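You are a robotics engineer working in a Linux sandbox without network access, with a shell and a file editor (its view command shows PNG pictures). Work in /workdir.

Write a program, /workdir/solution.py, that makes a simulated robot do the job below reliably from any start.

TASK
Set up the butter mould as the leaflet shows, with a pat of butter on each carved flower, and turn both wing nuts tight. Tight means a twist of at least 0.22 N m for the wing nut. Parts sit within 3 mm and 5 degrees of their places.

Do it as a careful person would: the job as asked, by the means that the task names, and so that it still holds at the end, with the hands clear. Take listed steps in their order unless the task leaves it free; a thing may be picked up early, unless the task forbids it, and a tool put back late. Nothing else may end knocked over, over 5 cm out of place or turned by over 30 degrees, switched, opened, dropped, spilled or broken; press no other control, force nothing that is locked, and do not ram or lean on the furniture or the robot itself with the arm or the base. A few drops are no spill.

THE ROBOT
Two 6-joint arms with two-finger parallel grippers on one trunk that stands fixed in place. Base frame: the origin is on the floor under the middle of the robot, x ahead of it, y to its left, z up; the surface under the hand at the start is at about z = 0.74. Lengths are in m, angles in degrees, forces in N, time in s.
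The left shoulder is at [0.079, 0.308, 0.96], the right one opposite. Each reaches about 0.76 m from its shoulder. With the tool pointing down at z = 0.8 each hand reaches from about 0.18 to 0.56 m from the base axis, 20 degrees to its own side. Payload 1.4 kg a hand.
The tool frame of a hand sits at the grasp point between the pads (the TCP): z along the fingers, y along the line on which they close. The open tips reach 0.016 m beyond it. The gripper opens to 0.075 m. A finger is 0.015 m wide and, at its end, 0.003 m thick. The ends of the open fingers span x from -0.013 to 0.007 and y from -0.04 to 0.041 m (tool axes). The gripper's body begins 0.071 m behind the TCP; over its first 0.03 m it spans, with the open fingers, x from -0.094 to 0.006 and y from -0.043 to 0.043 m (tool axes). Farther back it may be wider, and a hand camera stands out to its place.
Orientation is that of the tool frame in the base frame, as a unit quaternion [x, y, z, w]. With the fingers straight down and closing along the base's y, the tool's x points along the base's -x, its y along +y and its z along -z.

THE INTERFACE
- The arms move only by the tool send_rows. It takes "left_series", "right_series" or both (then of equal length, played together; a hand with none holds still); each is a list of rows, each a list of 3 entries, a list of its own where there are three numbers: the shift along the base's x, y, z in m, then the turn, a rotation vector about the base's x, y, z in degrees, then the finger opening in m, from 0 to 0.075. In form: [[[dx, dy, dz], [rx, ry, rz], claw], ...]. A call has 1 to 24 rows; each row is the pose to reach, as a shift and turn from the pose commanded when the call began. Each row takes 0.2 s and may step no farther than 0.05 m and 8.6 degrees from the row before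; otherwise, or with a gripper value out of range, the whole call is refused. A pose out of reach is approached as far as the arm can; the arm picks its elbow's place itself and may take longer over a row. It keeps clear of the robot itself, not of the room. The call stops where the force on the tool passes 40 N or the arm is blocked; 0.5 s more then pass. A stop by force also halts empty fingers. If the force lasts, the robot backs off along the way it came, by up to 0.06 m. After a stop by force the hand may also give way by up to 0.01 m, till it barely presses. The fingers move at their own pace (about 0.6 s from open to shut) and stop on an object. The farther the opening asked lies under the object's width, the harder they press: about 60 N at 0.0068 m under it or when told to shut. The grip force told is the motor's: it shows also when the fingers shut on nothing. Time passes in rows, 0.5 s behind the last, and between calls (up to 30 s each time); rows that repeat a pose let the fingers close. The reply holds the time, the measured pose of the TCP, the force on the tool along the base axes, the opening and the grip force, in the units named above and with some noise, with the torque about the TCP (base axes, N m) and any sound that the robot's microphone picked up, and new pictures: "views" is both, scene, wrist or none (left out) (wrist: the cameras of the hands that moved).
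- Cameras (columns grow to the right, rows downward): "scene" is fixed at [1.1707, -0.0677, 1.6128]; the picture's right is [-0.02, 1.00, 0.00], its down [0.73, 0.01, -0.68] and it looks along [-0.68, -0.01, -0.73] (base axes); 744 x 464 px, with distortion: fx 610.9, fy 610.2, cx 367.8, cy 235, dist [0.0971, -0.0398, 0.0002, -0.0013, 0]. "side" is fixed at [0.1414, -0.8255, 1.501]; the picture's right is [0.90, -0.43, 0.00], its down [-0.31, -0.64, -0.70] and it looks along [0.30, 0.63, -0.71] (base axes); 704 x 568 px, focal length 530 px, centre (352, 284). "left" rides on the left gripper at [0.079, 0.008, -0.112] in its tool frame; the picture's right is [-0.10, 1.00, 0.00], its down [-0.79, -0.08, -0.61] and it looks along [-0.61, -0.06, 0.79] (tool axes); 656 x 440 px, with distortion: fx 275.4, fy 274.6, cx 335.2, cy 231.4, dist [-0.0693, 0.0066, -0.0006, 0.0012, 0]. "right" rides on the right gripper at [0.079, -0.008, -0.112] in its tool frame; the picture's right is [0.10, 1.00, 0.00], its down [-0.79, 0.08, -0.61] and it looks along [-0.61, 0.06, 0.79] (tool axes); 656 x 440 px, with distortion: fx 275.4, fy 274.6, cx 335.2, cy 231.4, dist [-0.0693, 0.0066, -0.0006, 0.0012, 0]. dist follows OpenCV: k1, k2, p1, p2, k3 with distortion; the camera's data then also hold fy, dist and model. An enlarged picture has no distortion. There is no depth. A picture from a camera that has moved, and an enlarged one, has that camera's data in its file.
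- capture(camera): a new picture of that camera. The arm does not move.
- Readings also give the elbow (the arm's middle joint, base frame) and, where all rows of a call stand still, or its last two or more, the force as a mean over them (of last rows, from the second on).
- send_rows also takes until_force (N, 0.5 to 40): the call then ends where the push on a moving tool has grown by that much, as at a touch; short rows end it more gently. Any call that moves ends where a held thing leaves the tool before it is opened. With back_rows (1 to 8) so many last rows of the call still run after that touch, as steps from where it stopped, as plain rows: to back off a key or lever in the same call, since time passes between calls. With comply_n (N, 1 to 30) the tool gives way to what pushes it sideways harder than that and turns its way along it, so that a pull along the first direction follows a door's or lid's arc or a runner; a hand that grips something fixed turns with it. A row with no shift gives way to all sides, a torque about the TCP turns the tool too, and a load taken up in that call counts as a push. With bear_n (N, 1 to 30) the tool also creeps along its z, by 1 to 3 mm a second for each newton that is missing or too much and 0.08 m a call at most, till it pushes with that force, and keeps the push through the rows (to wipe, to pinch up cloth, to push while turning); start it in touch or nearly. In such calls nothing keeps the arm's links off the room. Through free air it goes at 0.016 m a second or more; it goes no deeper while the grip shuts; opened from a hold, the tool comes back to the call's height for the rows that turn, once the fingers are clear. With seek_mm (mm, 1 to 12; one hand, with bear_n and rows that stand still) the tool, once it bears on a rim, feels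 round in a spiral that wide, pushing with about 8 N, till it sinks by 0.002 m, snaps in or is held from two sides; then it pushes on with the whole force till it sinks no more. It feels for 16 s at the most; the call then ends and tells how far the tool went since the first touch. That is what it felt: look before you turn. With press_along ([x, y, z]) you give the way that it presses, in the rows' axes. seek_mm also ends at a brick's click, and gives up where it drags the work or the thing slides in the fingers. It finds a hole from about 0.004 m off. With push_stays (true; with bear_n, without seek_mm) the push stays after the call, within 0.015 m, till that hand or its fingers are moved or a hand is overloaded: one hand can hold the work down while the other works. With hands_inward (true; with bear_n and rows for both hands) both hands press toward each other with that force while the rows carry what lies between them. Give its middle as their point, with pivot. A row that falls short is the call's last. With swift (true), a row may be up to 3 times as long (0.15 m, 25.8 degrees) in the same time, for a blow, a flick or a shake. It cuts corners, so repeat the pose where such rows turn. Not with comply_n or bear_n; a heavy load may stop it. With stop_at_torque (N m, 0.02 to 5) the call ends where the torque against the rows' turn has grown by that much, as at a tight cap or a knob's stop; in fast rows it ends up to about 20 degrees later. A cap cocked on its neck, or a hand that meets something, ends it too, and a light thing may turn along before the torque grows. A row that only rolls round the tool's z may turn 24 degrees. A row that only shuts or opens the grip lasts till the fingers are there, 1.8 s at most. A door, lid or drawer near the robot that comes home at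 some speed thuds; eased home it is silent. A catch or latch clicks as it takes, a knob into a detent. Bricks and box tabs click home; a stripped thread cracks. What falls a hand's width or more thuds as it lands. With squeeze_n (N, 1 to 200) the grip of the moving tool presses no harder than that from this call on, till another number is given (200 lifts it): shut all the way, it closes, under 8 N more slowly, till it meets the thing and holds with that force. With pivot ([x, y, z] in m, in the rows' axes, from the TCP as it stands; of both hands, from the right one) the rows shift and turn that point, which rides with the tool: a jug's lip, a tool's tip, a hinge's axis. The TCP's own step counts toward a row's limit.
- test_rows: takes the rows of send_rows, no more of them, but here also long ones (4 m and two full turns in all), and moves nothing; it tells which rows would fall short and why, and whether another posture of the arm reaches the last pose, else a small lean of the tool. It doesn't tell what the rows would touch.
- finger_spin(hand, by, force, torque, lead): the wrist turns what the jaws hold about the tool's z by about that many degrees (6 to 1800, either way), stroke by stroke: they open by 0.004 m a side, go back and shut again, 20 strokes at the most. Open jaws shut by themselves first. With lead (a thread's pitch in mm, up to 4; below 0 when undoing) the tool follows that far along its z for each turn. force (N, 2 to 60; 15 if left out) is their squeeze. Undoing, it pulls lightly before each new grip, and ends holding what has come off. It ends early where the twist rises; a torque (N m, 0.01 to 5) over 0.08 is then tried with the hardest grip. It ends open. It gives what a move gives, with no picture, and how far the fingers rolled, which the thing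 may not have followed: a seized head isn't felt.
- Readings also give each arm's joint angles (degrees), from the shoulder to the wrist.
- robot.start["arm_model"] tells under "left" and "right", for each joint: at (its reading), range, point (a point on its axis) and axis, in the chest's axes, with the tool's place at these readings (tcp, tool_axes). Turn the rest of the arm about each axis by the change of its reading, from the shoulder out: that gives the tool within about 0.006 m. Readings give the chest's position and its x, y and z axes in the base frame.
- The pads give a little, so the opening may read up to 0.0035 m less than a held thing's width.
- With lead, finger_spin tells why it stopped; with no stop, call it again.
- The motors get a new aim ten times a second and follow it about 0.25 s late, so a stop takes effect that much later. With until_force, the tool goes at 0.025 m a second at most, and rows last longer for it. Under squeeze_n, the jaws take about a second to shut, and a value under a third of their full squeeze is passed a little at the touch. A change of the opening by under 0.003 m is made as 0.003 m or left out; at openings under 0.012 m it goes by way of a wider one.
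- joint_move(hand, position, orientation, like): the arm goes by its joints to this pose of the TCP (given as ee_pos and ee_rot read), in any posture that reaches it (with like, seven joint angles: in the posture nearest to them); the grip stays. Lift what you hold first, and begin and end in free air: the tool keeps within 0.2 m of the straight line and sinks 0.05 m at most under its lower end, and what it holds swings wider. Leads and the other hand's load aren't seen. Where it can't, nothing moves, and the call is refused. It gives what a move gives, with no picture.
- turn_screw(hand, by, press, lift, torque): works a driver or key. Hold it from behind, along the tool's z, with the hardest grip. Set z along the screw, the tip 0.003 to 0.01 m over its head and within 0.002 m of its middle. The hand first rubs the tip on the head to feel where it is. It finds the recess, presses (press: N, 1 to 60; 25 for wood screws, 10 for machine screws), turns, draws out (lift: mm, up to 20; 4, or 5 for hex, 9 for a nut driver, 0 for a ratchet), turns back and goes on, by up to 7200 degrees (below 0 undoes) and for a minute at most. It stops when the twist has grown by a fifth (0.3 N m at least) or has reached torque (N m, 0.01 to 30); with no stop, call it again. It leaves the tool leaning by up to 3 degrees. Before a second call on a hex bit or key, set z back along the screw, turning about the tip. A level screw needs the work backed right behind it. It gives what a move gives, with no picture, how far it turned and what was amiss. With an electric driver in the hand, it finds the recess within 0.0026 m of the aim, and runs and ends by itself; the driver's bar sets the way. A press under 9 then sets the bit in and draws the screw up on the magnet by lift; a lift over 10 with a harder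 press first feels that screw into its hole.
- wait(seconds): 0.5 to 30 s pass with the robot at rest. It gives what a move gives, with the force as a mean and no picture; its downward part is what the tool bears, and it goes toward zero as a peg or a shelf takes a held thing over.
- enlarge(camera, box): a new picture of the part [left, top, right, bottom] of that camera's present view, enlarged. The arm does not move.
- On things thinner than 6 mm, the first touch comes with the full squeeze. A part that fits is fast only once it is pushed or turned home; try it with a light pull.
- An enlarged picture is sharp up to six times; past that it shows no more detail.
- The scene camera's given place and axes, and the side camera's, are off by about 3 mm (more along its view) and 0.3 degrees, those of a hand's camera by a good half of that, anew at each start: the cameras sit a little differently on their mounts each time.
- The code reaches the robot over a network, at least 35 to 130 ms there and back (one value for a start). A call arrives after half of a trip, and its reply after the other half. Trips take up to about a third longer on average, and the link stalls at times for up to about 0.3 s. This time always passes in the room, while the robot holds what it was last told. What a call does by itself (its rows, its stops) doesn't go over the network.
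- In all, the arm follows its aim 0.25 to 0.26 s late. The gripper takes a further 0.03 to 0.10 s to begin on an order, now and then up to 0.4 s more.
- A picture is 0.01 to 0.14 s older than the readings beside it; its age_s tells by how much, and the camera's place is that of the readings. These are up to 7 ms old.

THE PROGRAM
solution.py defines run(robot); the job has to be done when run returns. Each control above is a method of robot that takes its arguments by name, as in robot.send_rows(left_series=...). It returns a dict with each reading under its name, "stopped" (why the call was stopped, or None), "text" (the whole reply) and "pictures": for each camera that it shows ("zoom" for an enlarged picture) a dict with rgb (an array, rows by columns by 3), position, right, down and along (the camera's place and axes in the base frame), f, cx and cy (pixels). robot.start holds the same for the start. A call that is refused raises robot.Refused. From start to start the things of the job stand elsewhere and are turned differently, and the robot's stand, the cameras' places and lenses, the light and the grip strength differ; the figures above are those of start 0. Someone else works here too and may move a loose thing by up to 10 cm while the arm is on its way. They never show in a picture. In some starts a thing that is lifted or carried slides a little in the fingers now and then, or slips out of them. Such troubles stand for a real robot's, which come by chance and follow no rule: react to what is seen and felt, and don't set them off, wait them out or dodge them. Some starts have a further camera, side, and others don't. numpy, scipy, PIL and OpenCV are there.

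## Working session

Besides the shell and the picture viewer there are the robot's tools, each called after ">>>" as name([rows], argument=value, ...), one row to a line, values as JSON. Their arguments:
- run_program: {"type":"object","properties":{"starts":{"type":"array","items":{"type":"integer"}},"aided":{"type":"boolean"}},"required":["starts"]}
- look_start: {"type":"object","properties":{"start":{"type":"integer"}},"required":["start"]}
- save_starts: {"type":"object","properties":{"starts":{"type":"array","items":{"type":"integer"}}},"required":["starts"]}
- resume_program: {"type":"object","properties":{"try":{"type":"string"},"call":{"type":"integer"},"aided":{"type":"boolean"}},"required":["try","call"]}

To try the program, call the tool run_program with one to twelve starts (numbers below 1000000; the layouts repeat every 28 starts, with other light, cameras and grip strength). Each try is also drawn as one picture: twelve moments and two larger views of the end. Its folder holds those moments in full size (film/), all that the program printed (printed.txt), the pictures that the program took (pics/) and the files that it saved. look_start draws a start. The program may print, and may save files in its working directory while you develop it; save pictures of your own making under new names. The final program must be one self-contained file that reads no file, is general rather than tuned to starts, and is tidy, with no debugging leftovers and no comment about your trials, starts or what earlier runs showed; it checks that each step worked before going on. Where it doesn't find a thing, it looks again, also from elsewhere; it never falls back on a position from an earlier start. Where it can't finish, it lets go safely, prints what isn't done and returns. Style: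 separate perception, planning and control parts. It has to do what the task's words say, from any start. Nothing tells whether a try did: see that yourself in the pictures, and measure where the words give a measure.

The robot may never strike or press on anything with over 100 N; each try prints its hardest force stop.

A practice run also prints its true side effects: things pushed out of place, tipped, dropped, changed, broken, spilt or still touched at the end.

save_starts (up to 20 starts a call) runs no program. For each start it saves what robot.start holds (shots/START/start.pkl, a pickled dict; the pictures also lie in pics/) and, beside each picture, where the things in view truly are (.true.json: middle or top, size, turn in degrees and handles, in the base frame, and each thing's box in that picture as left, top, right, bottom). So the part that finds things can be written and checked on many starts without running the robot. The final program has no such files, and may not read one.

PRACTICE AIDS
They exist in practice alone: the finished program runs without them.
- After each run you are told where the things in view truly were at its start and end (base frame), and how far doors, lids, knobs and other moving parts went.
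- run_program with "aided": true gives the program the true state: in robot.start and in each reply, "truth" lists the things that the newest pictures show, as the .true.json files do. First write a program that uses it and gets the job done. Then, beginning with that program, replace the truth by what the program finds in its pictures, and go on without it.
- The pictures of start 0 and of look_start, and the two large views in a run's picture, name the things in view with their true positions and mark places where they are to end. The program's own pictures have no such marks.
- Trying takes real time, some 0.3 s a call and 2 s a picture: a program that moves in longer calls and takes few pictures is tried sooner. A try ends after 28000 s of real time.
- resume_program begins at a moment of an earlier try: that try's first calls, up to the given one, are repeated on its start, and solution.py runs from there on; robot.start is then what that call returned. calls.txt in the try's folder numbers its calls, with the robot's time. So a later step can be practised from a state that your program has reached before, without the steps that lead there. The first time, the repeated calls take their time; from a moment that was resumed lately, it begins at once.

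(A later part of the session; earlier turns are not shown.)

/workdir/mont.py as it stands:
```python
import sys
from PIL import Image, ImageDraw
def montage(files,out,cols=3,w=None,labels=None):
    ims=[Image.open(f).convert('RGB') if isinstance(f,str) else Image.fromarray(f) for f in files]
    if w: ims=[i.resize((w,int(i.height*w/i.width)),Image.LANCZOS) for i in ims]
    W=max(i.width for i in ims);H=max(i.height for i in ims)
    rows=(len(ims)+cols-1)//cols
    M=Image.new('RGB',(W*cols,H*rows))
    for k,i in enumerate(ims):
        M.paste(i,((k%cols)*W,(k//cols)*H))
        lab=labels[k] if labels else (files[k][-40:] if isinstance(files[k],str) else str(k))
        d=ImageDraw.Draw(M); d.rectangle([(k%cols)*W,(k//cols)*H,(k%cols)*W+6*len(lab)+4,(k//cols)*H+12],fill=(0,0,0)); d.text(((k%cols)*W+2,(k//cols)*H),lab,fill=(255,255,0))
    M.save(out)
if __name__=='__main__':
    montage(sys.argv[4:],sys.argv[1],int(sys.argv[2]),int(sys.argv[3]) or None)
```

```bash
cd /workdir; cat src/planning.py
```

```text
from world import *

# ---------------------------------------------------------------- planning

OPEN, STUD = 0.075, 0.118
WING_TIP = 16.4 * MM
LYING = pose(rot_x(math.pi / 2), UP * 9 * MM)
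NUT_RESTS = [(LYING, 1.0)] + [(pose(rot_x(a * DEG), UP * 9 * MM * math.sin(a * DEG)), a / 40) for a in (0, 12, 26)]
PAD = np.array([-1, 0, 9]) * MM
TIP = np.array([(6.5, 16.4), (-7.5, 16.4), (-13, 8), (-17, 3)]) * MM


def raised(m, height):
    return moved(m, UP * height)


def between(a, b, part):
    d, turn = pose_gap(a, b)
    return moved(a, d * part, turn * part)


def box_dots(xs, ys, zs, spacing):
    grid = np.stack(np.meshgrid(*(np.linspace(a, b, int((b - a) / spacing) + 2) for a, b in (xs, ys, zs))), -1).reshape(-1, 3)
    return grid[((grid == grid.min(0)) | (grid == grid.max(0))).any(1)]


class HandCloud:
    """Points on the gripper and its camera, in the tool frame."""

    def __init__(self):
        back = np.insert(np.vstack([TIP / MM, FINGER_BACK[5:]]), 1, 0, axis=1)
        thick = np.interp(-back[:, 2], -FINGER_FRONT[:, 2], FINGER_FRONT[:, 1])
        lines = (back, back + np.outer(thick, [0, 1, 0]), FINGER_FRONT, FINGER_FRONT * [1, 0, 1])
        finger = np.vstack([dots(line, 4)[dots(line, 4)[:, 2] > -4] for line in lines] + [dots(line, 10) for line in lines])
        body = np.vstack([box_dots((-94, 7), (-50, 50), (-105, -58), 15), box_dots((-74, -14), (-30, 30), (-190, -105), 22),
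                          box_dots((74, 100), (-22, 22), (-135, -106), 15), dots([(-14, 0, -130), (74, 0, -125)], 12)])
        self.points = np.vstack([finger * [1, -1, 1], finger, body]) * MM
        self.side = np.outer(np.repeat([-0.5, 0.5, 0], [len(finger), len(finger), len(body)]), [0, 1, 0])
        self.tip = self.points[:, 2] > -5 * MM
        self.body = body * MM
        self.hull = self.at(OPEN)[ConvexHull(self.at(OPEN)).vertices]

    def at(self, opening):
        return self.points + self.side * np.asarray(opening)[..., None, None]


CLOUD = HandCloud()


def pinch(x, y, low, heading, lean):
    """The tool pose with the pads over (x, y) and the lowest point of the fingers at the height `low`."""
    rot = tool_rot(heading, lean)
    pad = rot @ PAD
    return pose(rot, (x - pad[0], y - pad[1], low + (TIP @ [math.sin(lean), math.cos(lean)]).max()))


def tips_on(points, rots):
    """Tool poses with these orientations and the lowest corner of the shut fingers on the points."""
    corners = np.array([(x, y, z) for x, z in TIP for y in (-3 * MM, 3 * MM)]) @ rots.transpose(0, 2, 1)
    lowest = np.exp(-(corners[..., 2:] - corners[..., 2:].min(1, keepdims=True)) / (0.1 * MM))
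    tools = np.tile(np.eye(4), (len(rots), 1, 1))
    tools[:, :3, :3], tools[:, :3, 3] = rots, points - (corners * lowest).sum(1) / lowest.sum(1)
    return tools


class Grasps:
    """The ways to hold a kind of part: tool poses in the part's frame, widths and costs."""

    def __init__(self, shape, rows):
        def spares_part(tool):
            body = apply(tool, CLOUD.body) - UP * shape.size[2] / 2
            return (np.abs(body) - shape.size / 2).max(1).min() > 6 * MM

        rows = [row for row in rows if spares_part(row[0])]
        self.tools, self.widths, self.costs = (np.array(column) for column in zip(*rows))
        nut = shape.name == "wing nut"
        self.for_lying = nut & (self.widths > 0.03)
        self.seating = np.where(nut & (self.tools[:, 2, 2] > -0.999), np.inf, 0)

    def costs_at(self, places):
        return np.where(self.for_lying == lies(places)[:, None], self.costs, np.inf)


def flat_grasps(low, sides, leans=range(-30, 51, 10)):
    """Grasps on a pair of faces. Each side is a heading (degrees), a width and places along the faces (mm), with costs."""
    return [(pinch(*rot_z(heading * DEG)[:2, 0] * along * MM, low * MM, heading * DEG, lean * DEG), width * MM,
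             cost + ((lean - 8) / 38) ** 2)
            for first, width, places in sides for heading in (first, first + 180)
            for along, cost in places for lean in leans]


def nut_grasps():
    """By the tips of the wings when it lies, and by the boss when it stands."""
    return [(inv(LYING) @ pinch(0, -WING_TIP, 0, heading * DEG, lean * DEG), 46 * MM, 0.4 * (lean == -30))
            for heading in (-90, 90) for lean in (-30, -20, -10, 0, 15, 30, 40, 48)] + [
        (pinch(0, 0, 2.5 * MM, heading * DEG, lean * DEG), 18 * MM, abs(lean) / 60)
        for heading in (0, 180) for lean in (-20, 0, 20, 40)]


def lies(place):
    return np.abs(place[..., 2, 2]) < 0.7


def at_rest(place):
    """The pose in which a part that is let go about there rests on the table; a lying nut is taken as level."""
    if not lies(place):
        return pose(rot_z(yaw_of(place)), (*place[:2, 3], TABLE))
    return pose(rot_z(math.atan2(place[0, 2], -place[1, 2])), (*place[:2, 3], TABLE)) @ LYING


def stance(thing):
    """The pose of a part that its grasps refer to."""
    return at_rest(thing.pose) if thing.kind == "wing nut" else thing.pose


GRASPS = {kind: Grasps(SHAPES[kind], rows) for kind, rows in {
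    "carved plate": flat_grasps(1.5, [(0, 46, [(0, 0), (-12, 0.3), (-20, 1.2)]), (90, 66, [(0, 0.8), (-11, 1.4)])],
                                (*range(-30, 41, 10), 47)),
    "butter pat": flat_grasps(17, [(0, 44, [(0, 0)]), (90, 64, [(0, 1.2)])]),
    "pressing block": flat_grasps(13, [(heading, 20.4, [(0, 0.2 * (heading % 90 > 0))]) for heading in range(0, 180, 15)]),
    "long side": flat_grasps(35, [(0, 10, [(-19, 0.1), (21, 0), (-36, 0.6), (38, 0.4)])]),
    "cross board": flat_grasps(33, [(0, 10, [(-2, 0), (-7, 0.3)])]),
    "press bar": flat_grasps(2, [(0, 28, [(0, 0), (25, 0.3), (-25, 0.5)])]),
    "wing nut": nut_grasps()}.items()}
DRAG_POINTS = {kind: np.array(points) * MM for kind, points in {
    "carved plate": [(x, y, 12) for x in (-20, 0, 20) for y in (-11, 0, 11)],
    "pressing block": [(0, 0, 32)] + [(x, y, 10.5) for x in (-22, 22) for y in (-12, 0, 12)],
    "press bar": [(x, 0, 14) for x in range(-90, 91, 30)],
    "wing nut": [(0, 9, 6)]}.items()}


class Floor:
    """The table seen from above, in cells: where a part may be put down, and how high unknown things stand."""

    CELL, CORNER, SIZE = 2 * MM, np.array([-0.1, -0.9]), (550, 900)

    def __init__(self):
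        self.usable = np.zeros(self.SIZE, bool)
        self.heights = np.full(self.SIZE, TABLE, np.float32)
        self.paint(self.heights, [(x, y) for x in (-0.1, 0.125) for y in (-0.4, 0.4)], 0.91)

    @classmethod
    def cells(cls, pts):
        at = np.rint((np.asarray(pts)[..., :2] - cls.CORNER) / cls.CELL).astype(int)
        return np.clip(at[..., 0], 0, cls.SIZE[0] - 1), np.clip(at[..., 1], 0, cls.SIZE[1] - 1)

    @classmethod
    def paint(cls, image, pts, value):
        cv2.fillConvexPoly(image, cv2.convexHull(np.column_stack(cls.cells(pts)[::-1]).astype(np.int32)), float(value))


class Relief:
    """How high everything stands on each cell, grown sideways by 2, 6 and 16 mm."""

    def __init__(self, floor, bodies):
        layer = np.zeros(Floor.SIZE, np.float32)
        for pts in sorted((apply(b.pose, c) for b in bodies for _, c in b.shape.solids), key=lambda c: c[:, 2].max()):
            Floor.paint(layer, pts, pts[:, 2].max())
        self.floor, self.heights = floor, np.maximum(layer, floor.heights)
        self.grown = np.stack([cv2.dilate(self.heights, cv2.getStructuringElement(cv2.MORPH_ELLIPSE, (k, k)))
                               for k in (3, 7, 17)])

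    def above(self, pts, level):
        return pts[..., 2] - self.grown[(level, *Floor.cells(pts))]

    def crowding(self, tools, openings):
        """Cost of having the hand at these poses: infinite where it would touch, raised where it comes close."""
        pts = CLOUD.at(openings) @ tools[:, :3, :3].transpose(0, 2, 1) + tools[:, None, :3, 3]
        level, margin = np.where(CLOUD.tip, 0, 1), np.where(CLOUD.tip, -0.5 * MM, 3 * MM)
        touches = (self.above(pts, level) < margin).any(1)
        return np.where(touches, np.inf, 0.6 * (self.above(pts, level + 1) < margin).any(1))

    def room(self, reserved=()):
        """Each cell's distance from the nearest one on which nothing may be put."""
        free = (self.floor.usable & (self.heights < TABLE + 3 * MM)).astype(np.uint8)
        for pts in reserved:
            Floor.paint(free, pts, 0)
        return cv2.distanceTransform(free, cv2.DIST_L2, 5) * Floor.CELL


def squeeze_cost(value, least, easy):
    return np.where(value < least, np.inf, 2 * np.clip((easy - value) / (easy - least), 0, None) ** 2)


def reach_cost(hand, tools):
    """How hard these tool poses are for the arm: infinite out of reach or with the hand in the table."""
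    q, spare = hand.kin.solve(tools)
    q = q - hand.error[Hand.OFFSET]
    room = np.minimum(q - hand.kin.low, hand.kin.high - q)[..., [0, 1, 3, 4, 5]].min(-1)
    room = np.minimum(room, hand.kin.high[2] - q[..., 2] - 15 * DEG)
    lowest = (tools[..., 2, :3] @ CLOUD.hull.T).min(-1) + tools[..., 2, 3]
    cost = squeeze_cost(spare, 2 * MM, 45 * MM) + squeeze_cost(room, 4 * DEG, 22 * DEG)
    return np.where(lowest > TABLE - 1 * MM, cost, np.inf)


def footprint(shape, where, margin=0.0):
    half = shape.size[:2] / 2 + margin
    return apply(where, box_dots((-half[0], half[0]), (-half[1], half[1]), (0, 0), 0.012))


class Move:
    """One pick and place. `tool` is the grasp in the part's frame; `goal` is None for a place on the table."""

    def __init__(self, cost, pick_cost, thing, hand, tool, width, place, goal):
        self.cost, self.pick_cost, self.thing, self.hand, self.tool = cost, pick_cost, thing, hand, tool
        self.width, self.place, self.goal = width, place, goal


class Planner:
    REGRASP = 2.5

    def __init__(self, world, floor):
        self.world, self.floor = world, floor
        self.hands = list(world.hands.values())
        self.reserved = []

    def relief(self, *without):
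        return Relief(self.floor, [t for t in self.world.things if t not in without and not t.holder])

    def spots(self, thing, relief):
        """Resting poses on free table, and their costs."""
        room = relief.room(self.reserved)
        grid = np.mgrid[0.2:0.6:0.02, -0.6:0.6:0.02].reshape(2, -1).T
        space = room[Floor.cells(grid)] - min(norm(thing.shape.size[:2]) / 2, 0.045)
        chosen = []
        for hand in self.hands:
            cost = squeeze_cost(space, 0.012, 0.06) + ((np.linalg.norm(grid - hand.kin.foot[:2], axis=1) - 0.33) / 0.2) ** 2
            for _ in range(14):
                best = np.argmin(cost)
                if cost[best] < np.inf:
                    chosen.append((grid[best], squeeze_cost(space[best], 0.012, 0.06)))
                    cost[np.linalg.norm(grid - grid[best], axis=1) < 0.045] = np.inf
        nut = thing.kind == "wing nut"
        found = [(pose(rot_z(yaw * DEG), (*at, TABLE)) @ rest, cost + extra + norm(at - thing.pose[:2, 3]))
                 for at, cost in chosen for yaw in range(0, 360 if nut else 180, 20)
                 for rest, extra in (NUT_RESTS if nut else [(np.eye(4), 0)])]
        found = [row for row in found if nut or room[Floor.cells(footprint(thing.shape, row[0]))].min() > 0.015]
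        return np.array([p for p, _ in found]).reshape(-1, 4, 4), np.array([c for _, c in found])

    def route(self, thing, goals, hands, aside=False, later=None):
        """The first move of the cheapest way to a goal in one of these hands, by way of the table if need be or if
        `aside`. `later` is the relief from which the part would be fetched if it is not to be built in yet."""
        grasps, relief = GRASPS[thing.kind], self.relief(thing)
        stopover = self.REGRASP * (3 if thing.kind in ("long side", "cross board", "butter pat") else 1)

        def reach(places, lift):
            tools = places[:, None] @ grasps.tools
            return np.array([np.maximum(reach_cost(hand, tools), reach_cost(hand, tools + shift(0, 0, lift) - np.eye(4)))
                             for hand in self.hands])

        def crowding(among, place, slack):
            return among.crowding(place @ grasps.tools, np.minimum(grasps.widths + slack, OPEN))

        start, places, count = stance(thing), np.array(goals), len(goals)
        here = reach(start[None], 0.03) + grasps.costs_at(start[None])
        for hand, tool in thing.failed_grasps:
            here[self.hands.index(hand), 0, np.abs(grasps.tools - tool).max((1, 2)) < 1e-6] += 1.5
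        now, then = (here + crowding(among, start, 16 * MM) for among in (relief, later or relief))
        putting = reach(places, 0.04) + grasps.seating + (0 if later else [crowding(relief, p, 6 * MM) for p in places])
        putting[[hand not in hands for hand in self.hands]] = np.inf
        picking, rests = np.full_like(putting, np.inf), places
        if aside or (then + putting).min() > stopover:
            spots, spot_costs = self.spots(thing, relief)
            places, rests = np.vstack([places, spots]), np.array([*places, *map(at_rest, spots)])
            putting = np.hstack([putting, reach(spots, 0.03)])
            picking = np.hstack([picking, reach(rests[count:], 0.03) + grasps.costs_at(rests[count:])
                                 + spot_costs[:, None] + stopover])
        checked, final = set(range(count)), np.arange(len(places)) < count
        here = np.where(final[:, None], np.inf if aside else then, now)
        while True:
            onward = [np.where(final, 0.0, np.inf)]
            for _ in range(2):
                held = (putting + onward[-1][:, None]).min(1, keepdims=True)
                onward.append(np.where(final, 0.0, (picking + held).min((0, 2))))
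            total = here + putting + onward[2][:, None]
            if total.min() == np.inf:
                return None
            h, p, g = np.unravel_index(np.argmin(total), total.shape)
            second = np.argmin((picking[:, p:p + 1] + putting).min((0, 2)) + onward[1])
            if p < count or {p, second} <= checked:
                return Move(total.min(), here[h, p, g], thing, self.hands[h], grasps.tools[g], grasps.widths[g], places[p],
                            p if p < count else None)
            for spot in {p, second} - checked:
                putting[:, spot] += crowding(relief, places[spot], 16 * MM)
                picking[:, spot] += np.maximum(*(crowding(among, rests[spot], 16 * MM) for among in (relief, later or relief)))
                checked.add(spot)

    def aside(self, hand):
        """The move that puts what the hand holds on the table, as it is held."""
        thing, relief = hand.load, self.relief()
        spots, costs = self.spots(thing, relief)
        tools = spots @ inv(thing.grip)
        costs = costs + np.minimum(reach_cost(hand, tools), 50)
        few = np.argsort(costs)[:60]
        best = few[np.argmin(costs[few] + np.minimum(relief.crowding(tools[few], np.full(len(few), OPEN)), 20))]
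        return Move(costs[best], 0.0, thing, hand, inv(thing.grip), hand.width + 2 * MM, spots[best], None)

    def drag(self, thing):
        """A way to draw a far part nearer with the fingertips on its top: hand, tool poses and shift; or None."""
        start, relief, whole = stance(thing), self.relief(thing), self.relief()
        room, outline = relief.room(self.reserved), apply(start, thing.shape.rim)
        lengths, best = np.arange(0, 0.155, 0.01), (np.inf, None)
        for hand in self.hands:
            radial = math.atan2(*(thing.centre - hand.kin.foot)[1::-1])
            turns = np.array([(a, lean, roll) for a in range(-30, 31, 15) for lean in (15, 25, 35, 42, 48, 54)
                              for roll in (-80, -45, 0, 45, 80)]) * DEG
            rots = np.array([[tool_rot(radial + a, lean - less * DEG) @ rot_z(roll) for less in (0, 5, 10, 20)]
                             for a, lean, roll in turns])
            points = np.repeat(apply(start, DRAG_POINTS[thing.kind]), len(turns), 0)
            rots, turns = (np.concatenate([v] * len(DRAG_POINTS[thing.kind])) for v in (rots, turns))

            def cost_at(among, pts, at):
                tools = tips_on(pts, at)
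                return reach_cost(hand, tools) + among.crowding(tools + shift(0, 0, 2 * MM) - np.eye(4), np.zeros(len(at)))

            first = cost_at(whole, points, rots[:, 0]) + 0.4 * np.abs(turns[:, 2])
            first += np.linalg.norm((points - thing.centre)[:, :2], axis=1) * (8 if thing.kind == "press bar" else 20)
            keep = np.argsort(first)[:40]
            first, points, rots = first[keep], points[keep], rots[keep]
            for swerve in np.arange(-75, 76, 15) * DEG:
                ways = -np.outer(lengths, rot_z(radial + swerve)[:, 0])
                clear = room[Floor.cells(outline + ways[:, None])].min(1)
                left = np.linalg.norm((thing.centre + ways - hand.kin.foot)[:, :2], axis=1)
                cost = np.clip(left - 0.47, 0, None) * 20 + squeeze_cost(clear, 0.01, 0.06) + lengths * 2
                cost[(np.minimum.accumulate(clear) < min(clear[0], 0.008)) | (left > left[0] - 0.025)] = np.inf
                for way, way_cost in zip(ways, cost):
                    for middle, end in ((0, 0), (1, 2), (2, 3)) * int(way_cost + first[0] < best[0]):
                        total = first + way_cost + 0.1 * middle + (cost_at(relief, points + way / 2, rots[:, middle])
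                                                                   + cost_at(relief, points + way, rots[:, end])) / 2
                        i = np.argmin(total)
                        tools = tips_on(points[i] + np.outer([0, 0.5, 1], way), rots[i, [0, middle, end]])
                        best = min(best, (total[i], (hand, tools, way)), key=lambda row: row[0])
        return best[1]

    def path(self, hand, goal, opening):
        """Tool poses that lead to the goal: up, over what is in the way, and down."""
        relief, start = self.relief(), hand.tool
        cloud = np.vstack([CLOUD.at(max(opening, hand.width))[::2]]
                          + [apply(t.grip, t.shape.rim) for t in self.world.things if t.holder is hand])
        best = (-np.inf, None)
        for tuck in (0.0, 0.12):
            for level in TABLE + np.array([0.025, 0.05, 0.08, 0.11, 0.14, 0.18]):
                ends = [raised(m, max(0.0, level - apply(m, cloud)[:, 2].min())) for m in (start, goal)]
                a, b = (hand.joints_for(m) for m in ends)
                middle = hand.true_tool((a + b) / 2)
                inward = unit((hand.kin.foot - middle[:3, 3]) * [1, 1, 0]) * tuck
                middle = moved(middle, inward + UP * max(0.0, level - apply(middle, cloud)[:, 2].min()))
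                c = hand.joints_for(middle)
                steps = [np.linspace(p, q, int(np.abs(q - p).max() / (3 * DEG)) + 2) for p, q in ((a, c), (c, b))]
                gap = min(relief.above(apply(hand.true_tool(q), cloud), 2).min() for q in np.vstack(steps))
                if gap > best[0] + 2 * MM:
                    best = (gap, [ends[0], middle, ends[1]])
                if gap > 0.018:
                    return best[1]
        return best[1]

    def loose(self):
        return [t for t in self.world.things if t.kind in ("carved plate", "pressing block", "press bar", "wing nut")]

    def lying_on(self, base, where):
        """The loose parts that would be in the way of the base at this pose."""
        def gap(thing):
            pts = apply(inv(where) @ thing.pose, thing.shape.rim)
            return (np.abs(pts[:, :2]) - base.shape.size[:2] / 2).max(1).min()

        return [t for t in self.loose() if gap(t) < 0.025]

    def site(self, base):
        """Where the base is best worked on."""
        room = self.relief(base, *self.loose()).room()
        outline = footprint(base.shape, np.eye(4))
        best = (np.inf, base.pose)
        for yaw in np.arange(30, 151, 10) * DEG:
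            for x, y in np.mgrid[0.29:0.5:0.015, -0.18:0.21:0.015].reshape(2, -1).T:
                cost = ((x - 0.35) / 0.055) ** 2 + ((y - 0.01) / 0.07) ** 2 + ((yaw - math.pi / 2) / 0.4) ** 2
                if cost < best[0]:
                    where = pose(rot_z(yaw_of(base.pose) + wrap(yaw - yaw_of(base.pose), math.pi)), (x, y, TABLE))
                    cost += squeeze_cost(room[Floor.cells(apply(where, outline))].min(), 0.012, 0.05)
                    cost += sum({"wing nut": 0.1, "press bar": 1.5}.get(t.kind, 0.7) for t in self.lying_on(base, where))
                    best = min(best, (cost, where), key=lambda row: row[0])
        return best[1]

    def carry_base(self, base, site):
        """For each hand its tool poses on a stud at both ends of the base's way, and how high the base must be lifted."""
        relief = self.relief(base)
        turns = [(heading * DEG, lean * DEG) for lean in range(0, 51, 10) for heading in range(-180, 180, 10)]
        upright = np.array([pinch(0, 0, 0.062, *turn) for turn in turns])
        headings, leans = np.array(turns).T
        best = (np.inf, None)
        for where in (site, site @ pose(rot_z(math.pi))):
            turn = wrap(yaw_of(where) - yaw_of(base.pose))
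            twist = wrap(headings - headings[:, None] - turn) ** 2 + np.where(leans == leans[:, None], 0, np.inf)
            for ways in ((-1, 1), (1, -1)):
                total, tools = turn ** 2, {}
                for hand, way in zip(self.hands, ways):
                    ends = [upright + shift(*apply(m, [way * STUD, 0, 0])) - np.eye(4) for m in (base.pose, where)]
                    costs = [reach_cost(hand, e) + relief.crowding(e, np.full(len(e), 0.045))
                             + wrap(headings - math.atan2(*(e[0, :3, 3] - hand.kin.foot)[1::-1])) ** 2 for e in ends]
                    both = costs[0][:, None] + costs[1] + twist + (leans - 0.4) ** 2
                    i, j = np.unravel_index(np.argmin(both), both.shape)
                    total, tools[hand] = total + both[i, j], (ends[0][i], ends[1][j])
                total += squeeze_cost(min(self.apart({hand: between(*ends, part) for hand, ends in tools.items()})
                                          for part in (0, 0.25, 0.5, 0.75, 1)), 0.02, 0.06)
                best = min(best, (total, tools, where), key=lambda row: row[0])
        if best[1] is None:
            return None
        swept = np.vstack([footprint(base.shape, between(base.pose, best[2], part)) for part in np.linspace(0, 1, 20)])
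        highest = relief.grown[(1, *Floor.cells(swept))].max() - TABLE
        return best[1], best[2], highest + 0.015 if highest > 2 * MM else 0.0

    def apart(self, tools):
        """The gap between the two arms with their tools at these poses."""
        clouds = []
        for hand, tool in tools.items():
            joints = hand.kin.frames(hand.joints_for(tool))[0]
            links = dots(joints[2:5], 0.03)
            clouds.append((np.vstack([apply(tool, CLOUD.at(OPEN)[::4]), links]), len(links)))
        (a, a_links), (b, b_links) = clouds
        gaps = np.linalg.norm(a[:, None] - b, axis=2)
        gaps[-a_links:] -= 0.04
        gaps[:, -b_links:] -= 0.04
        return gaps.min()
```

```bash
cd /workdir; cat src/skills.py
```

```text
from control import *


class Lost(Trouble):
    def __init__(self, thing):
        super().__init__("a %s is not where it was" % thing.kind)
        self.thing = thing


class Seat:
    """A part's place in the base's frame. It is let go `drop` above it and may first touch at the `entries` above it."""

    def __init__(self, kind, x, y, z, turn=0, entries=(), drop=0):
        self.kind, self.pose = kind, pose(rot_z(turn * DEG), np.array([x, y, z]) * MM)
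        self.entries, self.drop = np.array(entries) * MM, drop * MM
        self.thing, self.hand, self.done = None, None, False

    def poses(self):
        return [self.pose @ pose(rot_z(a * DEG)) for a in range(0, 360, 30 if self.kind == "wing nut" else 180)]


def leaflet_steps():
    return [[Seat("carved plate", x, 0, 24, entries=[5]) for x in (-39, 39)],
            [Seat("long side", 0, y, 18, entries=[18, 6]) for y in (-29, 29)],
            [Seat("cross board", x, 0, 24, 90, entries=[50, 22]) for x in (0, -78, 78)],
            [Seat("butter pat", x, 0, 36, entries=[38], drop=23) for x in (-39, 39)],
            [Seat("pressing block", x, 0, 64, entries=[10]) for x in (-39, 39)],
            [Seat("press bar", 0, 0, 97, entries=[23])],
            [Seat("wing nut", x, 0, 118, entries=[2]) for x in (-118, 118)]]


NUT_DOWN, TIGHT = 0.111, 0.48
BOSS_GRASP = pinch(0, 0, 3.5 * MM, 0, 0)


def squeeze_for(move):
    if move.thing.kind == "wing nut":
        return 10 if lies(move.thing.pose) else 25
    return 4 if move.thing.kind == "butter pat" else 200


def resting_doubt(thing, place, shift_mm, turn_deg):
    """The covariance of a thing that rests on the table; a lying nut may also roll onto a wing."""
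    cov = spread((shift_mm, shift_mm, 0.2), (0.2, 0.2, turn_deg))
    return cov + spread(0, (0, 0, 12), place[:3, :3]) if thing.kind == "wing nut" and lies(place) else cov


class Worker:
    """The handling skills."""

    def __init__(self, link, world, planner):
        self.link, self.world, self.planner = link, world, planner
        self.arms = {hand: Arm(link, world, name) for name, hand in world.hands.items()}
        self.base = world.of_kind("base")[0]

    def note(self, *words):
        pass

    def travel(self, arm, goal, opening=None, look=True):
        up, middle, over = self.planner.path(arm.hand, goal, arm.opening if opening is None else opening)
        rise = arm.straight(up, 0.025) if norm(pose_gap(arm.hand.tool, up)[0]) > 2 * MM else []
        arm.go(rise + [middle, over] + arm.straight(goal, 0.02, over), opening, look=look)

    def park(self, arm):
        side = np.sign(arm.kin.foot[1])
        home = pose(tool_rot(side * 0.5, 0), (0.25, side * 0.46, 0.98))
        if norm(pose_gap(arm.hand.tool, home)[0]) > 0.05:
            self.travel(arm, home, look=False)

    def call_on(self, hand):
        """The arm of this hand, with the other one out of its way."""
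        for other, arm in self.arms.items():
            if other is not hand:
                self.park(arm)
        return self.arms[hand]

    def watch(self, arm, *things):
        """Looks from the hand, and once more with less trust in the model if one of these things does not fit."""
        state = self.world.state()
        arm.look()
        self.note("look", arm, things)
        doubtful = [t for t in things if not t.fits()]
        if doubtful:
            self.world.restore(state)
            arm.rest()
            self.world.slacken(arm.hand, 9)
            for t in doubtful:
                if t.holder:
                    self.world.loosen(t, spread((5, 0.5, 5), (2, 12, 2)))
                else:
                    self.world.loosen(t, spread(3, 4) if t.base else resting_doubt(t, t.pose, 8, 8))
            state = self.world.state()
            arm.look()
            self.note("look", arm, things)
            for t in things:
                if not t.fits(0.4 if t.holder or t.base or t is self.base else 0.62):
                    self.world.restore(state)
                    raise Lost(t)

    def glance(self, points, *things):
        """Fits the model to an enlarged picture of these points from the scene camera."""
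        camera = self.world.cameras["scene"]
        box = camera.box_round(points)
        if box:
            view = View(self.link.enlarge(camera="scene", box=box)["pictures"]["zoom"])
            self.world.observe(view, camera)
            self.note("glance", view, things)

    def steer(self, arm, target, tolerance, tries=3):
        """Corrects by the readings till the tool is at the pose."""
        for _ in range(tries):
            if norm(pose_gap(arm.hand.tool, target)[0]) < tolerance:
                break
            arm.go([target], pace=0.3)

    def pick(self, arm, move):
        thing, hand = move.thing, arm.hand

        def tool(height):
            return raised(stance(thing) @ move.tool, height)

        over = apply(thing.pose, thing.shape.corners)[:, 2].max() - apply(tool(0), CLOUD.hull)[:, 2].min()
        self.travel(arm, tool(over + 0.04), min(move.width + 18 * MM, OPEN))
        self.watch(arm, thing)
        arm.go(arm.straight(tool(over + 0.005)), look=True)
        self.watch(arm, thing)
        touching = bool(lies(thing.pose))
        arm.go(arm.straight(tool(-1.5 * MM * touching), 0.006), free=not touching, look=True)
        self.watch(arm, thing)
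        self.steer(arm, tool(0), (4 if touching else 1.5) * MM)
        self.note("grasp", arm, tool(0))
        arm.grip(0, squeeze_n=squeeze_for(move))
        self.note("width", hand.width / MM, move.width / MM)
        if not -4.5 * MM < hand.width - move.width < 2.5 * MM:
            thing.failed_grasps.append((hand, move.tool))
            raise Trouble("the grip on the %s failed" % thing.kind)
        planned, grip = inv(move.tool), inv(hand.tool) @ thing.pose
        d, turn = pose_gap(planned, grip)
        grip, cov = moved(planned, d * [1, 0, 1], turn * [0, 1, 0]), spread((0.8, 0.2, 0.8), (0.4, 1.5, 0.25))
        if thing.kind == "butter pat":
            across = np.abs(move.tool[:2, 1])
            thing.shape = make_butter(squeezed=1 - across * (1 - (hand.width + 0.2 * MM) / move.width))
        elif thing.kind == "pressing block" or (thing.kind == "wing nut" and not touching):
            grip = moved(grip, turn=planned[:3, 2] * (turn @ planned[:3, 2]))
            cov = cov + spread(0, (0, 0, 3), planned[:3, :3])
        elif thing.kind == "wing nut":
            grip = inv(hand.tool) @ thing.pose
            grip = moved(grip, -apply(grip, UP * WING_TIP) * [0, 1, 0])
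            about_tips = carried(np.eye(3), -grip[:3, 2] * WING_TIP)
            cov = about_tips @ spread((1, 0.3, 1), (4, 7, 4)) @ about_tips.T
        self.world.take(thing, hand, grip, cov)
        arm.go(arm.straight(raised(hand.tool, 0.03), 0.01), look=True)
        self.watch(arm, thing)

    def let_go(self, arm, move, slack):
        """Opens the fingers a little and takes the hand straight up."""
        self.world.put(move.thing, move.thing.pose, spread(1.5, 2), arm.hand)
        arm.grip(min(move.width + slack, OPEN), 2)

    def put_down(self, arm, move):
        thing = move.thing

        def tool(height):
            planned = move.place @ (move.tool if thing.kind == "wing nut" else inv(thing.grip))
            lowest = apply(planned @ thing.grip, thing.shape.corners)[:, 2].min()
            return raised(planned, TABLE + height - lowest)

        self.travel(arm, tool(0.02))
        self.watch(arm, thing)
        arm.go(arm.straight(tool(-1.5 * MM), 0.005), free=False)
        self.note("tilt", math.degrees(math.acos(thing.pose[2, 2])))
        self.let_go(arm, move, 0.016)
        rest = at_rest(thing.pose)
        self.world.put(thing, rest, resting_doubt(thing, rest, 2.5, 5), arm.hand)
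        arm.go(arm.straight(raised(arm.hand.tool, 0.05)), look=True)
        self.watch(arm, thing)

    def carry(self, move):
        arm = self.call_on(move.hand)
        self.note("move", move)
        self.pick(arm, move)
        if not move.goal:
            self.put_down(arm, move)
        elif move.thing.kind == "wing nut":
            self.start_nut(arm, move)
        else:
            self.insert(arm, move)

    def withdraw(self, arm):
        """Opens an empty hand a little and lifts it, if it is down among the things."""
        if arm.hand.tool[2, 3] < TABLE + 0.17:
            arm.go([arm.hand.tool], min(arm.hand.width + 0.012, OPEN), free=False)
            arm.go(arm.straight(raised(arm.hand.tool, 0.05), 0.01))

    def set_aside(self, arm):
        """Lifts what the hand holds clear and puts it on the table."""
        arm.go(arm.straight(raised(arm.hand.tool, 0.03), 0.006))
        self.put_down(arm, self.planner.aside(arm.hand))

    def drag(self, thing, hand, tools, way):
        """Puts the shut fingertips on a part and draws it over the table."""
        arm, planned = self.call_on(hand), thing.centre
        self.note("drag", thing.kind, hand.name, thing.centre / MM, way / MM)

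        def tool(i, height):
            return moved(tools[i], (thing.centre - planned) * [1, 1, 0] + UP * height)

        self.travel(arm, tool(0, 0.035))
        self.watch(arm, thing)
        arm.go(arm.straight(tool(0, 0.01)), 0, squeeze_n=15, look=True)
        self.watch(arm, thing)
        path = [tool(0, 0.01)]
        for i in range(3):
            path += arm.straight(tool(i, -0.008), 0.008, path[-1])
        arm.go(path, free=False, look=True)
        there = moved(thing.pose, (hand.tool - tool(2, 0))[:3, 3] * [1, 1, 0] + way)
        self.world.put(thing, there, resting_doubt(thing, there, 8, 15))
        arm.go(arm.straight(raised(hand.tool, 0.04)), 0.06, look=True)
        self.watch(arm, thing)

    def misfit(self, thing, place):
        """How far the part's lower corners are from over their places, and how high the highest is above its place."""
        corners = np.array([(x, y, 0) for x in (-0.5, 0.5) for y in (-0.5, 0.5)]) * thing.shape.size
        gaps = apply(inv(place) @ thing.pose, corners) - corners
        return np.abs(gaps[:, :2]).max(), gaps[:, 2].max()

    def inspect(self, arm, thing):
        """Looks at a part and the mould from the hand, and from across the table."""
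        self.watch(arm, thing, self.base)
        self.glance(apply(thing.pose, thing.shape.corners), thing, self.base)

    def hover(self, arm, thing, local, height, tolerance):
        """Brings the held part over its seat, and corrects it by eye."""
        for _ in range(3):
            arm.go(arm.straight(self.base.pose @ raised(local, height) @ inv(thing.grip), 0.008), look=True)
            self.watch(arm, thing, self.base)
            if self.misfit(thing, self.base.pose @ local)[0] < tolerance:
                break
        self.note("align", thing, self.base.pose @ local)

    def peck(self, arm, thing, local, entry, depth):
        """Lowers the part past an entry. Where it lands on the rim, the picture shows how to aim the next try."""
        offset, limit, rng = np.zeros(3), np.array([4 * MM, 4 * MM, 2 * DEG]), np.random.default_rng(0)

        def tool(height):
            return self.base.pose @ local @ pose(rot_z(offset[2]), (*offset[:2], height)) @ inv(thing.grip)

        for attempt in range(12):
            above = tool(entry + 4 * MM)
            arm.go([above] * 3 + arm.straight(tool(depth), 0.0025, above), pace=0.3, free=False, look=True)
            self.world.jolt(thing)
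            self.watch(arm, thing, self.base)
            if attempt % 3 == 1 or thing.kind == "butter pat":
                self.glance(apply(thing.pose, thing.shape.corners), thing, self.base)
            self.note("down", thing, self.base.pose @ local, entry, depth, arm.hand.force, offset)
            if self.misfit(thing, self.base.pose @ local)[1] < entry - 2.5 * MM:
                return offset
            at = inv(self.base.pose @ local) @ thing.pose
            scatter = rng.normal(size=3) * [0.6 * MM, 0.6 * MM, 0.5 * MM / thing.shape.size[0]] * (attempt > 2)
            offset = np.clip(offset - 0.7 * np.array([*at[:2, 3], yaw_of(at)]) + scatter, -limit, limit)
        raise Trouble("the %s does not go in" % thing.kind)

    def sweep_in(self, arm, thing, local):
        """Drags a long side's lower corner across the groove till it drops in, then lowers the other end."""
        out, end = np.sign(local[1, 3] * local[1, 1]), np.sign(apply(inv(thing.grip), PAD)[0])
        corner = np.array([end * 98, out * 5, 0]) * MM

        def play(step, *keys):
            """Each key: the corner's shift toward its end, outward and up (mm), and how far the other end is raised."""
            path = [arm.hand.tool]
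            for x, y, z, pitch in keys:
                at = pose(rot_y(end * pitch * DEG), corner + np.array([end * x, out * y, z]) * MM) @ shift(*-corner)
                path += arm.straight(self.base.pose @ local @ at @ inv(thing.grip), step * MM, path[-1])
            arm.go(path[1:], free=z > 20, look=True)
            self.world.jolt(thing)
            self.watch(arm, thing, self.base)
            self.note("down", thing, self.base.pose @ local, 0, z * MM, arm.hand.force, np.zeros(3))
            return apply(inv(self.base.pose @ local) @ thing.pose, corner)[2]

        for attempt in range(4):
            play(8, (-6, 3.5 + attempt, 23, 2))
            low = play(1.5, (-6, 3.5 + attempt, 9, 2), (-6, 1, 0, 2), (-6, -7, 0, 2), (-6, 5, 0, 2), (-6, 0, 0, 2))
            for reach in (8, 9, 10):
                if 2.5 * MM < low < 12 * MM:
                    low = play(2, (-6, -reach, 0, 2), (-6, reach, 0, 2), (-6, -reach, 0, 2), (-6, 0, 0, 2))
            for _ in range(2 * (low < 3.5 * MM)):
                play(3, (-4, 0, 1, 2), (7, 0, 1, 2), (7, 0, 0, 0), (6, 0, -2, -1), (0, 0, -3, 0))
                if self.misfit(thing, self.base.pose @ local)[1] < 3 * MM:
                    return
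        raise Trouble("the long side does not go in")

    def insert(self, arm, move):
        thing, (seat, local) = move.thing, move.goal
        self.travel(arm, self.base.pose @ raised(local, seat.entries[0] + 0.022) @ inv(thing.grip))
        self.watch(arm, thing, self.base)
        self.hover(arm, thing, local, seat.entries[0] + 0.009, 4 * MM)
        self.glance(apply(thing.pose, thing.shape.corners), thing, self.base)
        if thing.kind == "long side":
            self.sweep_in(arm, thing, local)
        else:
            self.hover(arm, thing, local, seat.entries[0] + 0.004, 1.5 * MM)
            for entry in seat.entries:
                offset = self.peck(arm, thing, local, entry, max(entry - 7 * MM, -3 * MM))
            end = pose(rot_z(offset[2] / 2), (*offset[:2] / 2, seat.drop or -3 * MM))
            arm.go(arm.straight(self.base.pose @ local @ end @ inv(thing.grip), 0.005), free=False, look=True)
            self.world.jolt(thing)
            self.watch(arm, thing, self.base)
            self.note("down", thing, self.base.pose @ local, 0, 0, arm.hand.force, offset)
        self.let_go(arm, move, 0.02 if seat.drop else 0.007)
        self.world.put(thing, self.base.pose @ local, spread((1, 1, 2), 1.5), self.base)
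        arm.go(arm.straight(raised(arm.hand.tool, 0.05), 0.01), look=True)
        self.watch(arm, thing, self.base)
        self.note("placed", thing, self.base.pose @ local)
        thing.base, seat.thing, seat.done = self.base, thing, True

    def on_stud(self, seat, yaw, height):
        return pose(rot_z(yaw), apply(self.base.pose, [*seat.pose[:2, 3], height]))

    def stroke_ends(self, hand, seat, grasp):
        """The nut's turn with the wrist wound back, and at the end of a stroke, which leaves room for tightening."""
        ends = []
        for roll in (-102 * DEG, 78 * DEG):
            yaw = math.atan2(*(self.on_stud(seat, 0, 0)[:3, 3] - hand.kin.foot)[1::-1]) - roll
            yaw -= math.atan2(-grasp[0, 1], grasp[1, 1])
            for _ in range(4):
                yaw += wrap(hand.joints_for(self.on_stud(seat, yaw, NUT_DOWN) @ grasp)[5] - roll)
            ends.append(yaw)
        return ends

    def turn(self, arm, seat, grasp, start, end, height, **options):
        yaws = np.linspace(start, end, int(abs(end - start) / (7.9 * DEG)) + 2)[1:]
        return arm.go([self.on_stud(seat, yaw, height) @ grasp for yaw in yaws], **options)

    def start_nut(self, arm, move):
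        """Sets the nut on its stud and gives it a first turn, till a light pull no longer lifts it."""
        thing, seat, hand = move.thing, move.goal[0], arm.hand
        rest = seat.pose[2, 3]
        for attempt in range(4):
            first, last = self.stroke_ends(hand, seat, inv(thing.grip))
            local = inv(self.base.pose) @ self.on_stud(seat, first, rest)
            self.travel(arm, self.base.pose @ raised(local, 0.022) @ inv(thing.grip))
            self.watch(arm, thing, self.base)
            self.hover(arm, thing, local, 0.009, 2 * MM)
            self.glance(apply(thing.pose, thing.shape.corners), thing, self.base)
            self.hover(arm, thing, local, 0.005, 0.8 * MM)
            arm.go(arm.straight(self.base.pose @ raised(local, -0.004) @ inv(thing.grip), 0.002), free=False)
            self.turn(arm, seat, inv(thing.grip), first, last, rest - 0.004, free=False, stop_at_torque=0.15)
            low = hand.tool
            arm.go(arm.straight(raised(low, 0.009), 0.003), free=False)
            self.note("pull", (hand.tool[2, 3] - low[2, 3]) / MM, hand.force)
            if hand.tool[2, 3] - low[2, 3] < 0.004:
                arm.go([low], free=False)
                there = self.on_stud(seat, yaw_of(thing.pose), rest)
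                self.world.put(thing, there, spread((0.3, 0.3, 1), (0.5, 0.5, 8)), self.base)
                thing.base, seat.thing, seat.hand = self.base, thing, hand
                arm.grip(0.06, 2)
                return
        raise Trouble("the wing nut does not take the thread")

    def screw_down(self, seat):
        """Turns a nut down its stud, half a turn at a time, and then tight."""
        thing, hand, arm = seat.thing, seat.hand, self.call_on(seat.hand)
        first, last = self.stroke_ends(hand, seat, BOSS_GRASP)

        def height():
            return float(np.clip((inv(self.base.pose) @ thing.pose)[2, 3], NUT_DOWN, seat.pose[2, 3]))

        def wound_back():
            return first - (first - yaw_of(thing.pose)) % math.pi

        def turned():
            return (first + last) / 2 + wrap(yaw_of(hand.tool @ inv(BOSS_GRASP)) - (first + last) / 2)

        if norm(apply(hand.tool, PAD) - thing.centre) > 0.008:
            self.travel(arm, self.on_stud(seat, wound_back(), height() + 0.03) @ BOSS_GRASP, 0.06)
            self.watch(arm, thing, self.base)
            arm.go(arm.straight(self.on_stud(seat, wound_back(), height()) @ BOSS_GRASP, 0.008))
        for stroke in range(22):
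            for _ in range(3):
                self.turn(arm, seat, BOSS_GRASP, turned(), wound_back(), height(), look=True)
                self.watch(arm, thing, self.base)
                if abs(wrap(wound_back() - turned(), math.pi)) < 12 * DEG:
                    break
            arm.grip(0, squeeze_n=30)
            start, stopped = turned(), False
            if abs(hand.width - 17 * MM) < 4 * MM:
                stopped = self.turn(arm, seat, BOSS_GRASP, start, last, height() - 1.5 * MM, free=False, stop_at_torque=0.13)
            self.note("stroke", thing, seat, height() / MM, hand.width / MM, stopped, hand.torque[2])
            seat.done = stopped and height() < NUT_DOWN + 2.5 * MM and self.tighten(arm, seat, turned())
            arm.grip(0.06)
            there = moved(self.on_stud(seat, yaw_of(thing.pose), height()), turn=UP * (turned() - start))
            self.world.put(thing, there, spread((0.3, 0.3, 0.8), (0.3, 0.3, 12)), self.base)
            if seat.done:
                arm.go(arm.straight(raised(hand.tool, 0.04), 0.01), look=True)
                self.watch(arm, thing, self.base)
                return
        raise Trouble("the wing nut does not come tight")

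    def tighten(self, arm, seat, yaw):
        """Turns on in small steps till the wrist shows the twist, with a margin for its friction."""
        arm.grip(0, 2, squeeze_n=200)
        for step in range(1, 12):
            arm.go([self.on_stud(seat, yaw - step * 3 * DEG, NUT_DOWN) @ BOSS_GRASP] * 2, free=False)
            self.note("twist", arm.hand.torque[2])
            if arm.hand.torque[2] > TIGHT or arm.hand.joints[5] > 110 * DEG:
                break
        tight = arm.hand.torque[2] > TIGHT
        arm.go([arm.hand.tool], free=False)
        return tight

    def move_base(self, site):
        base = self.base
        for attempt in range(2):
            tools, site, lift = self.planner.carry_base(base, site)
            for hand, (start, _) in tools.items():
                self.travel(self.arms[hand], raised(start, 0.075), 0.045)
                self.watch(self.arms[hand], base)
            tools, site, lift = self.planner.carry_base(base, site)
            if all(norm(pose_gap(hand.tool, ends[0])[1]) < 0.3 for hand, ends in tools.items()):
                break
        arms = {self.arms[hand]: ends for hand, ends in tools.items()}
        for arm, (start, _) in arms.items():
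            arm.go(arm.straight(raised(start, 0.06)) + arm.straight(start, start=raised(start, 0.06)))
            self.steer(arm, start, 1.5 * MM)
            arm.grip(0, squeeze_n=30)
            self.note("width", arm.hand.width / MM, 16)
        first = base.pose
        studs = {arm: apply(inv(first), apply(ends[0], PAD)) for arm, ends in arms.items()}
        count = int(max(norm(pose_gap(*ends)[0]) for ends in arms.values()) / 0.012) + 2

        def tool(arm, part, height):
            m = between(*arms[arm], part)
            return moved(m, apply(between(first, site, part), studs[arm]) - apply(m, PAD) + UP * height)

        rises = np.linspace(0, lift, int(lift / 0.01) + 2)[1:]
        way = [(0, h) for h in rises] + [(p, lift) for p in np.linspace(0, 1, count)[1:]] + [(1, lift - h) for h in rises]
        go_together({arm: [tool(arm, *at) for at in way] for arm in arms})
        a, b = sorted(arms, key=lambda arm: studs[arm][0])
        pads = [apply(arm.hand.tool, PAD) for arm in (a, b)]
        where = pose(rot_z(math.atan2(*(pads[1] - pads[0])[1::-1])), (*np.mean(pads, 0)[:2], TABLE))
        self.note("base", where, site, lift)
        self.world.put(base, where, spread((3, 3, 0.2), (0.1, 0.1, 1.5)))
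        for arm in arms:
            arm.grip(0.045, 2)
        for arm in arms:
            arm.go(arm.straight(raised(arm.hand.tool, 0.08)), look=True)
            self.watch(arm, base)
```

```bash
cd /workdir; ls shots/3 shots/3/pics; python mont.py v/a.png 3 640 $(for s in 0 1 2 4 5 6 7 8 9; do ls shots/$s/pics/*scene.png; done); python mont.py v/b.png 3 640 $(for s in 10 11 12 13 14 15 16 17 18; do ls shots/$s/pics/*scene.png; done); for s in $(seq 0 19); do echo -n "$s:$(ls shots/$s/pics/*side.png 2>/dev/null | wc -l) "; done
```

```text
shots/3:
pics
start.pkl

shots/3/pics:
000_left.json
000_left.png
000_left.true.json
000_right.json
000_right.png
000_right.true.json
000_scene.json
000_scene.png
000_scene.true.json
000_side.json
000_side.png
000_side.true.json
0:1 1:1 2:1 3:1 4:1 5:1 6:1 7:1 8:1 9:1 10:1 11:1 12:1 13:1 14:1 15:1 16:1 17:1 18:1 19:1 
```

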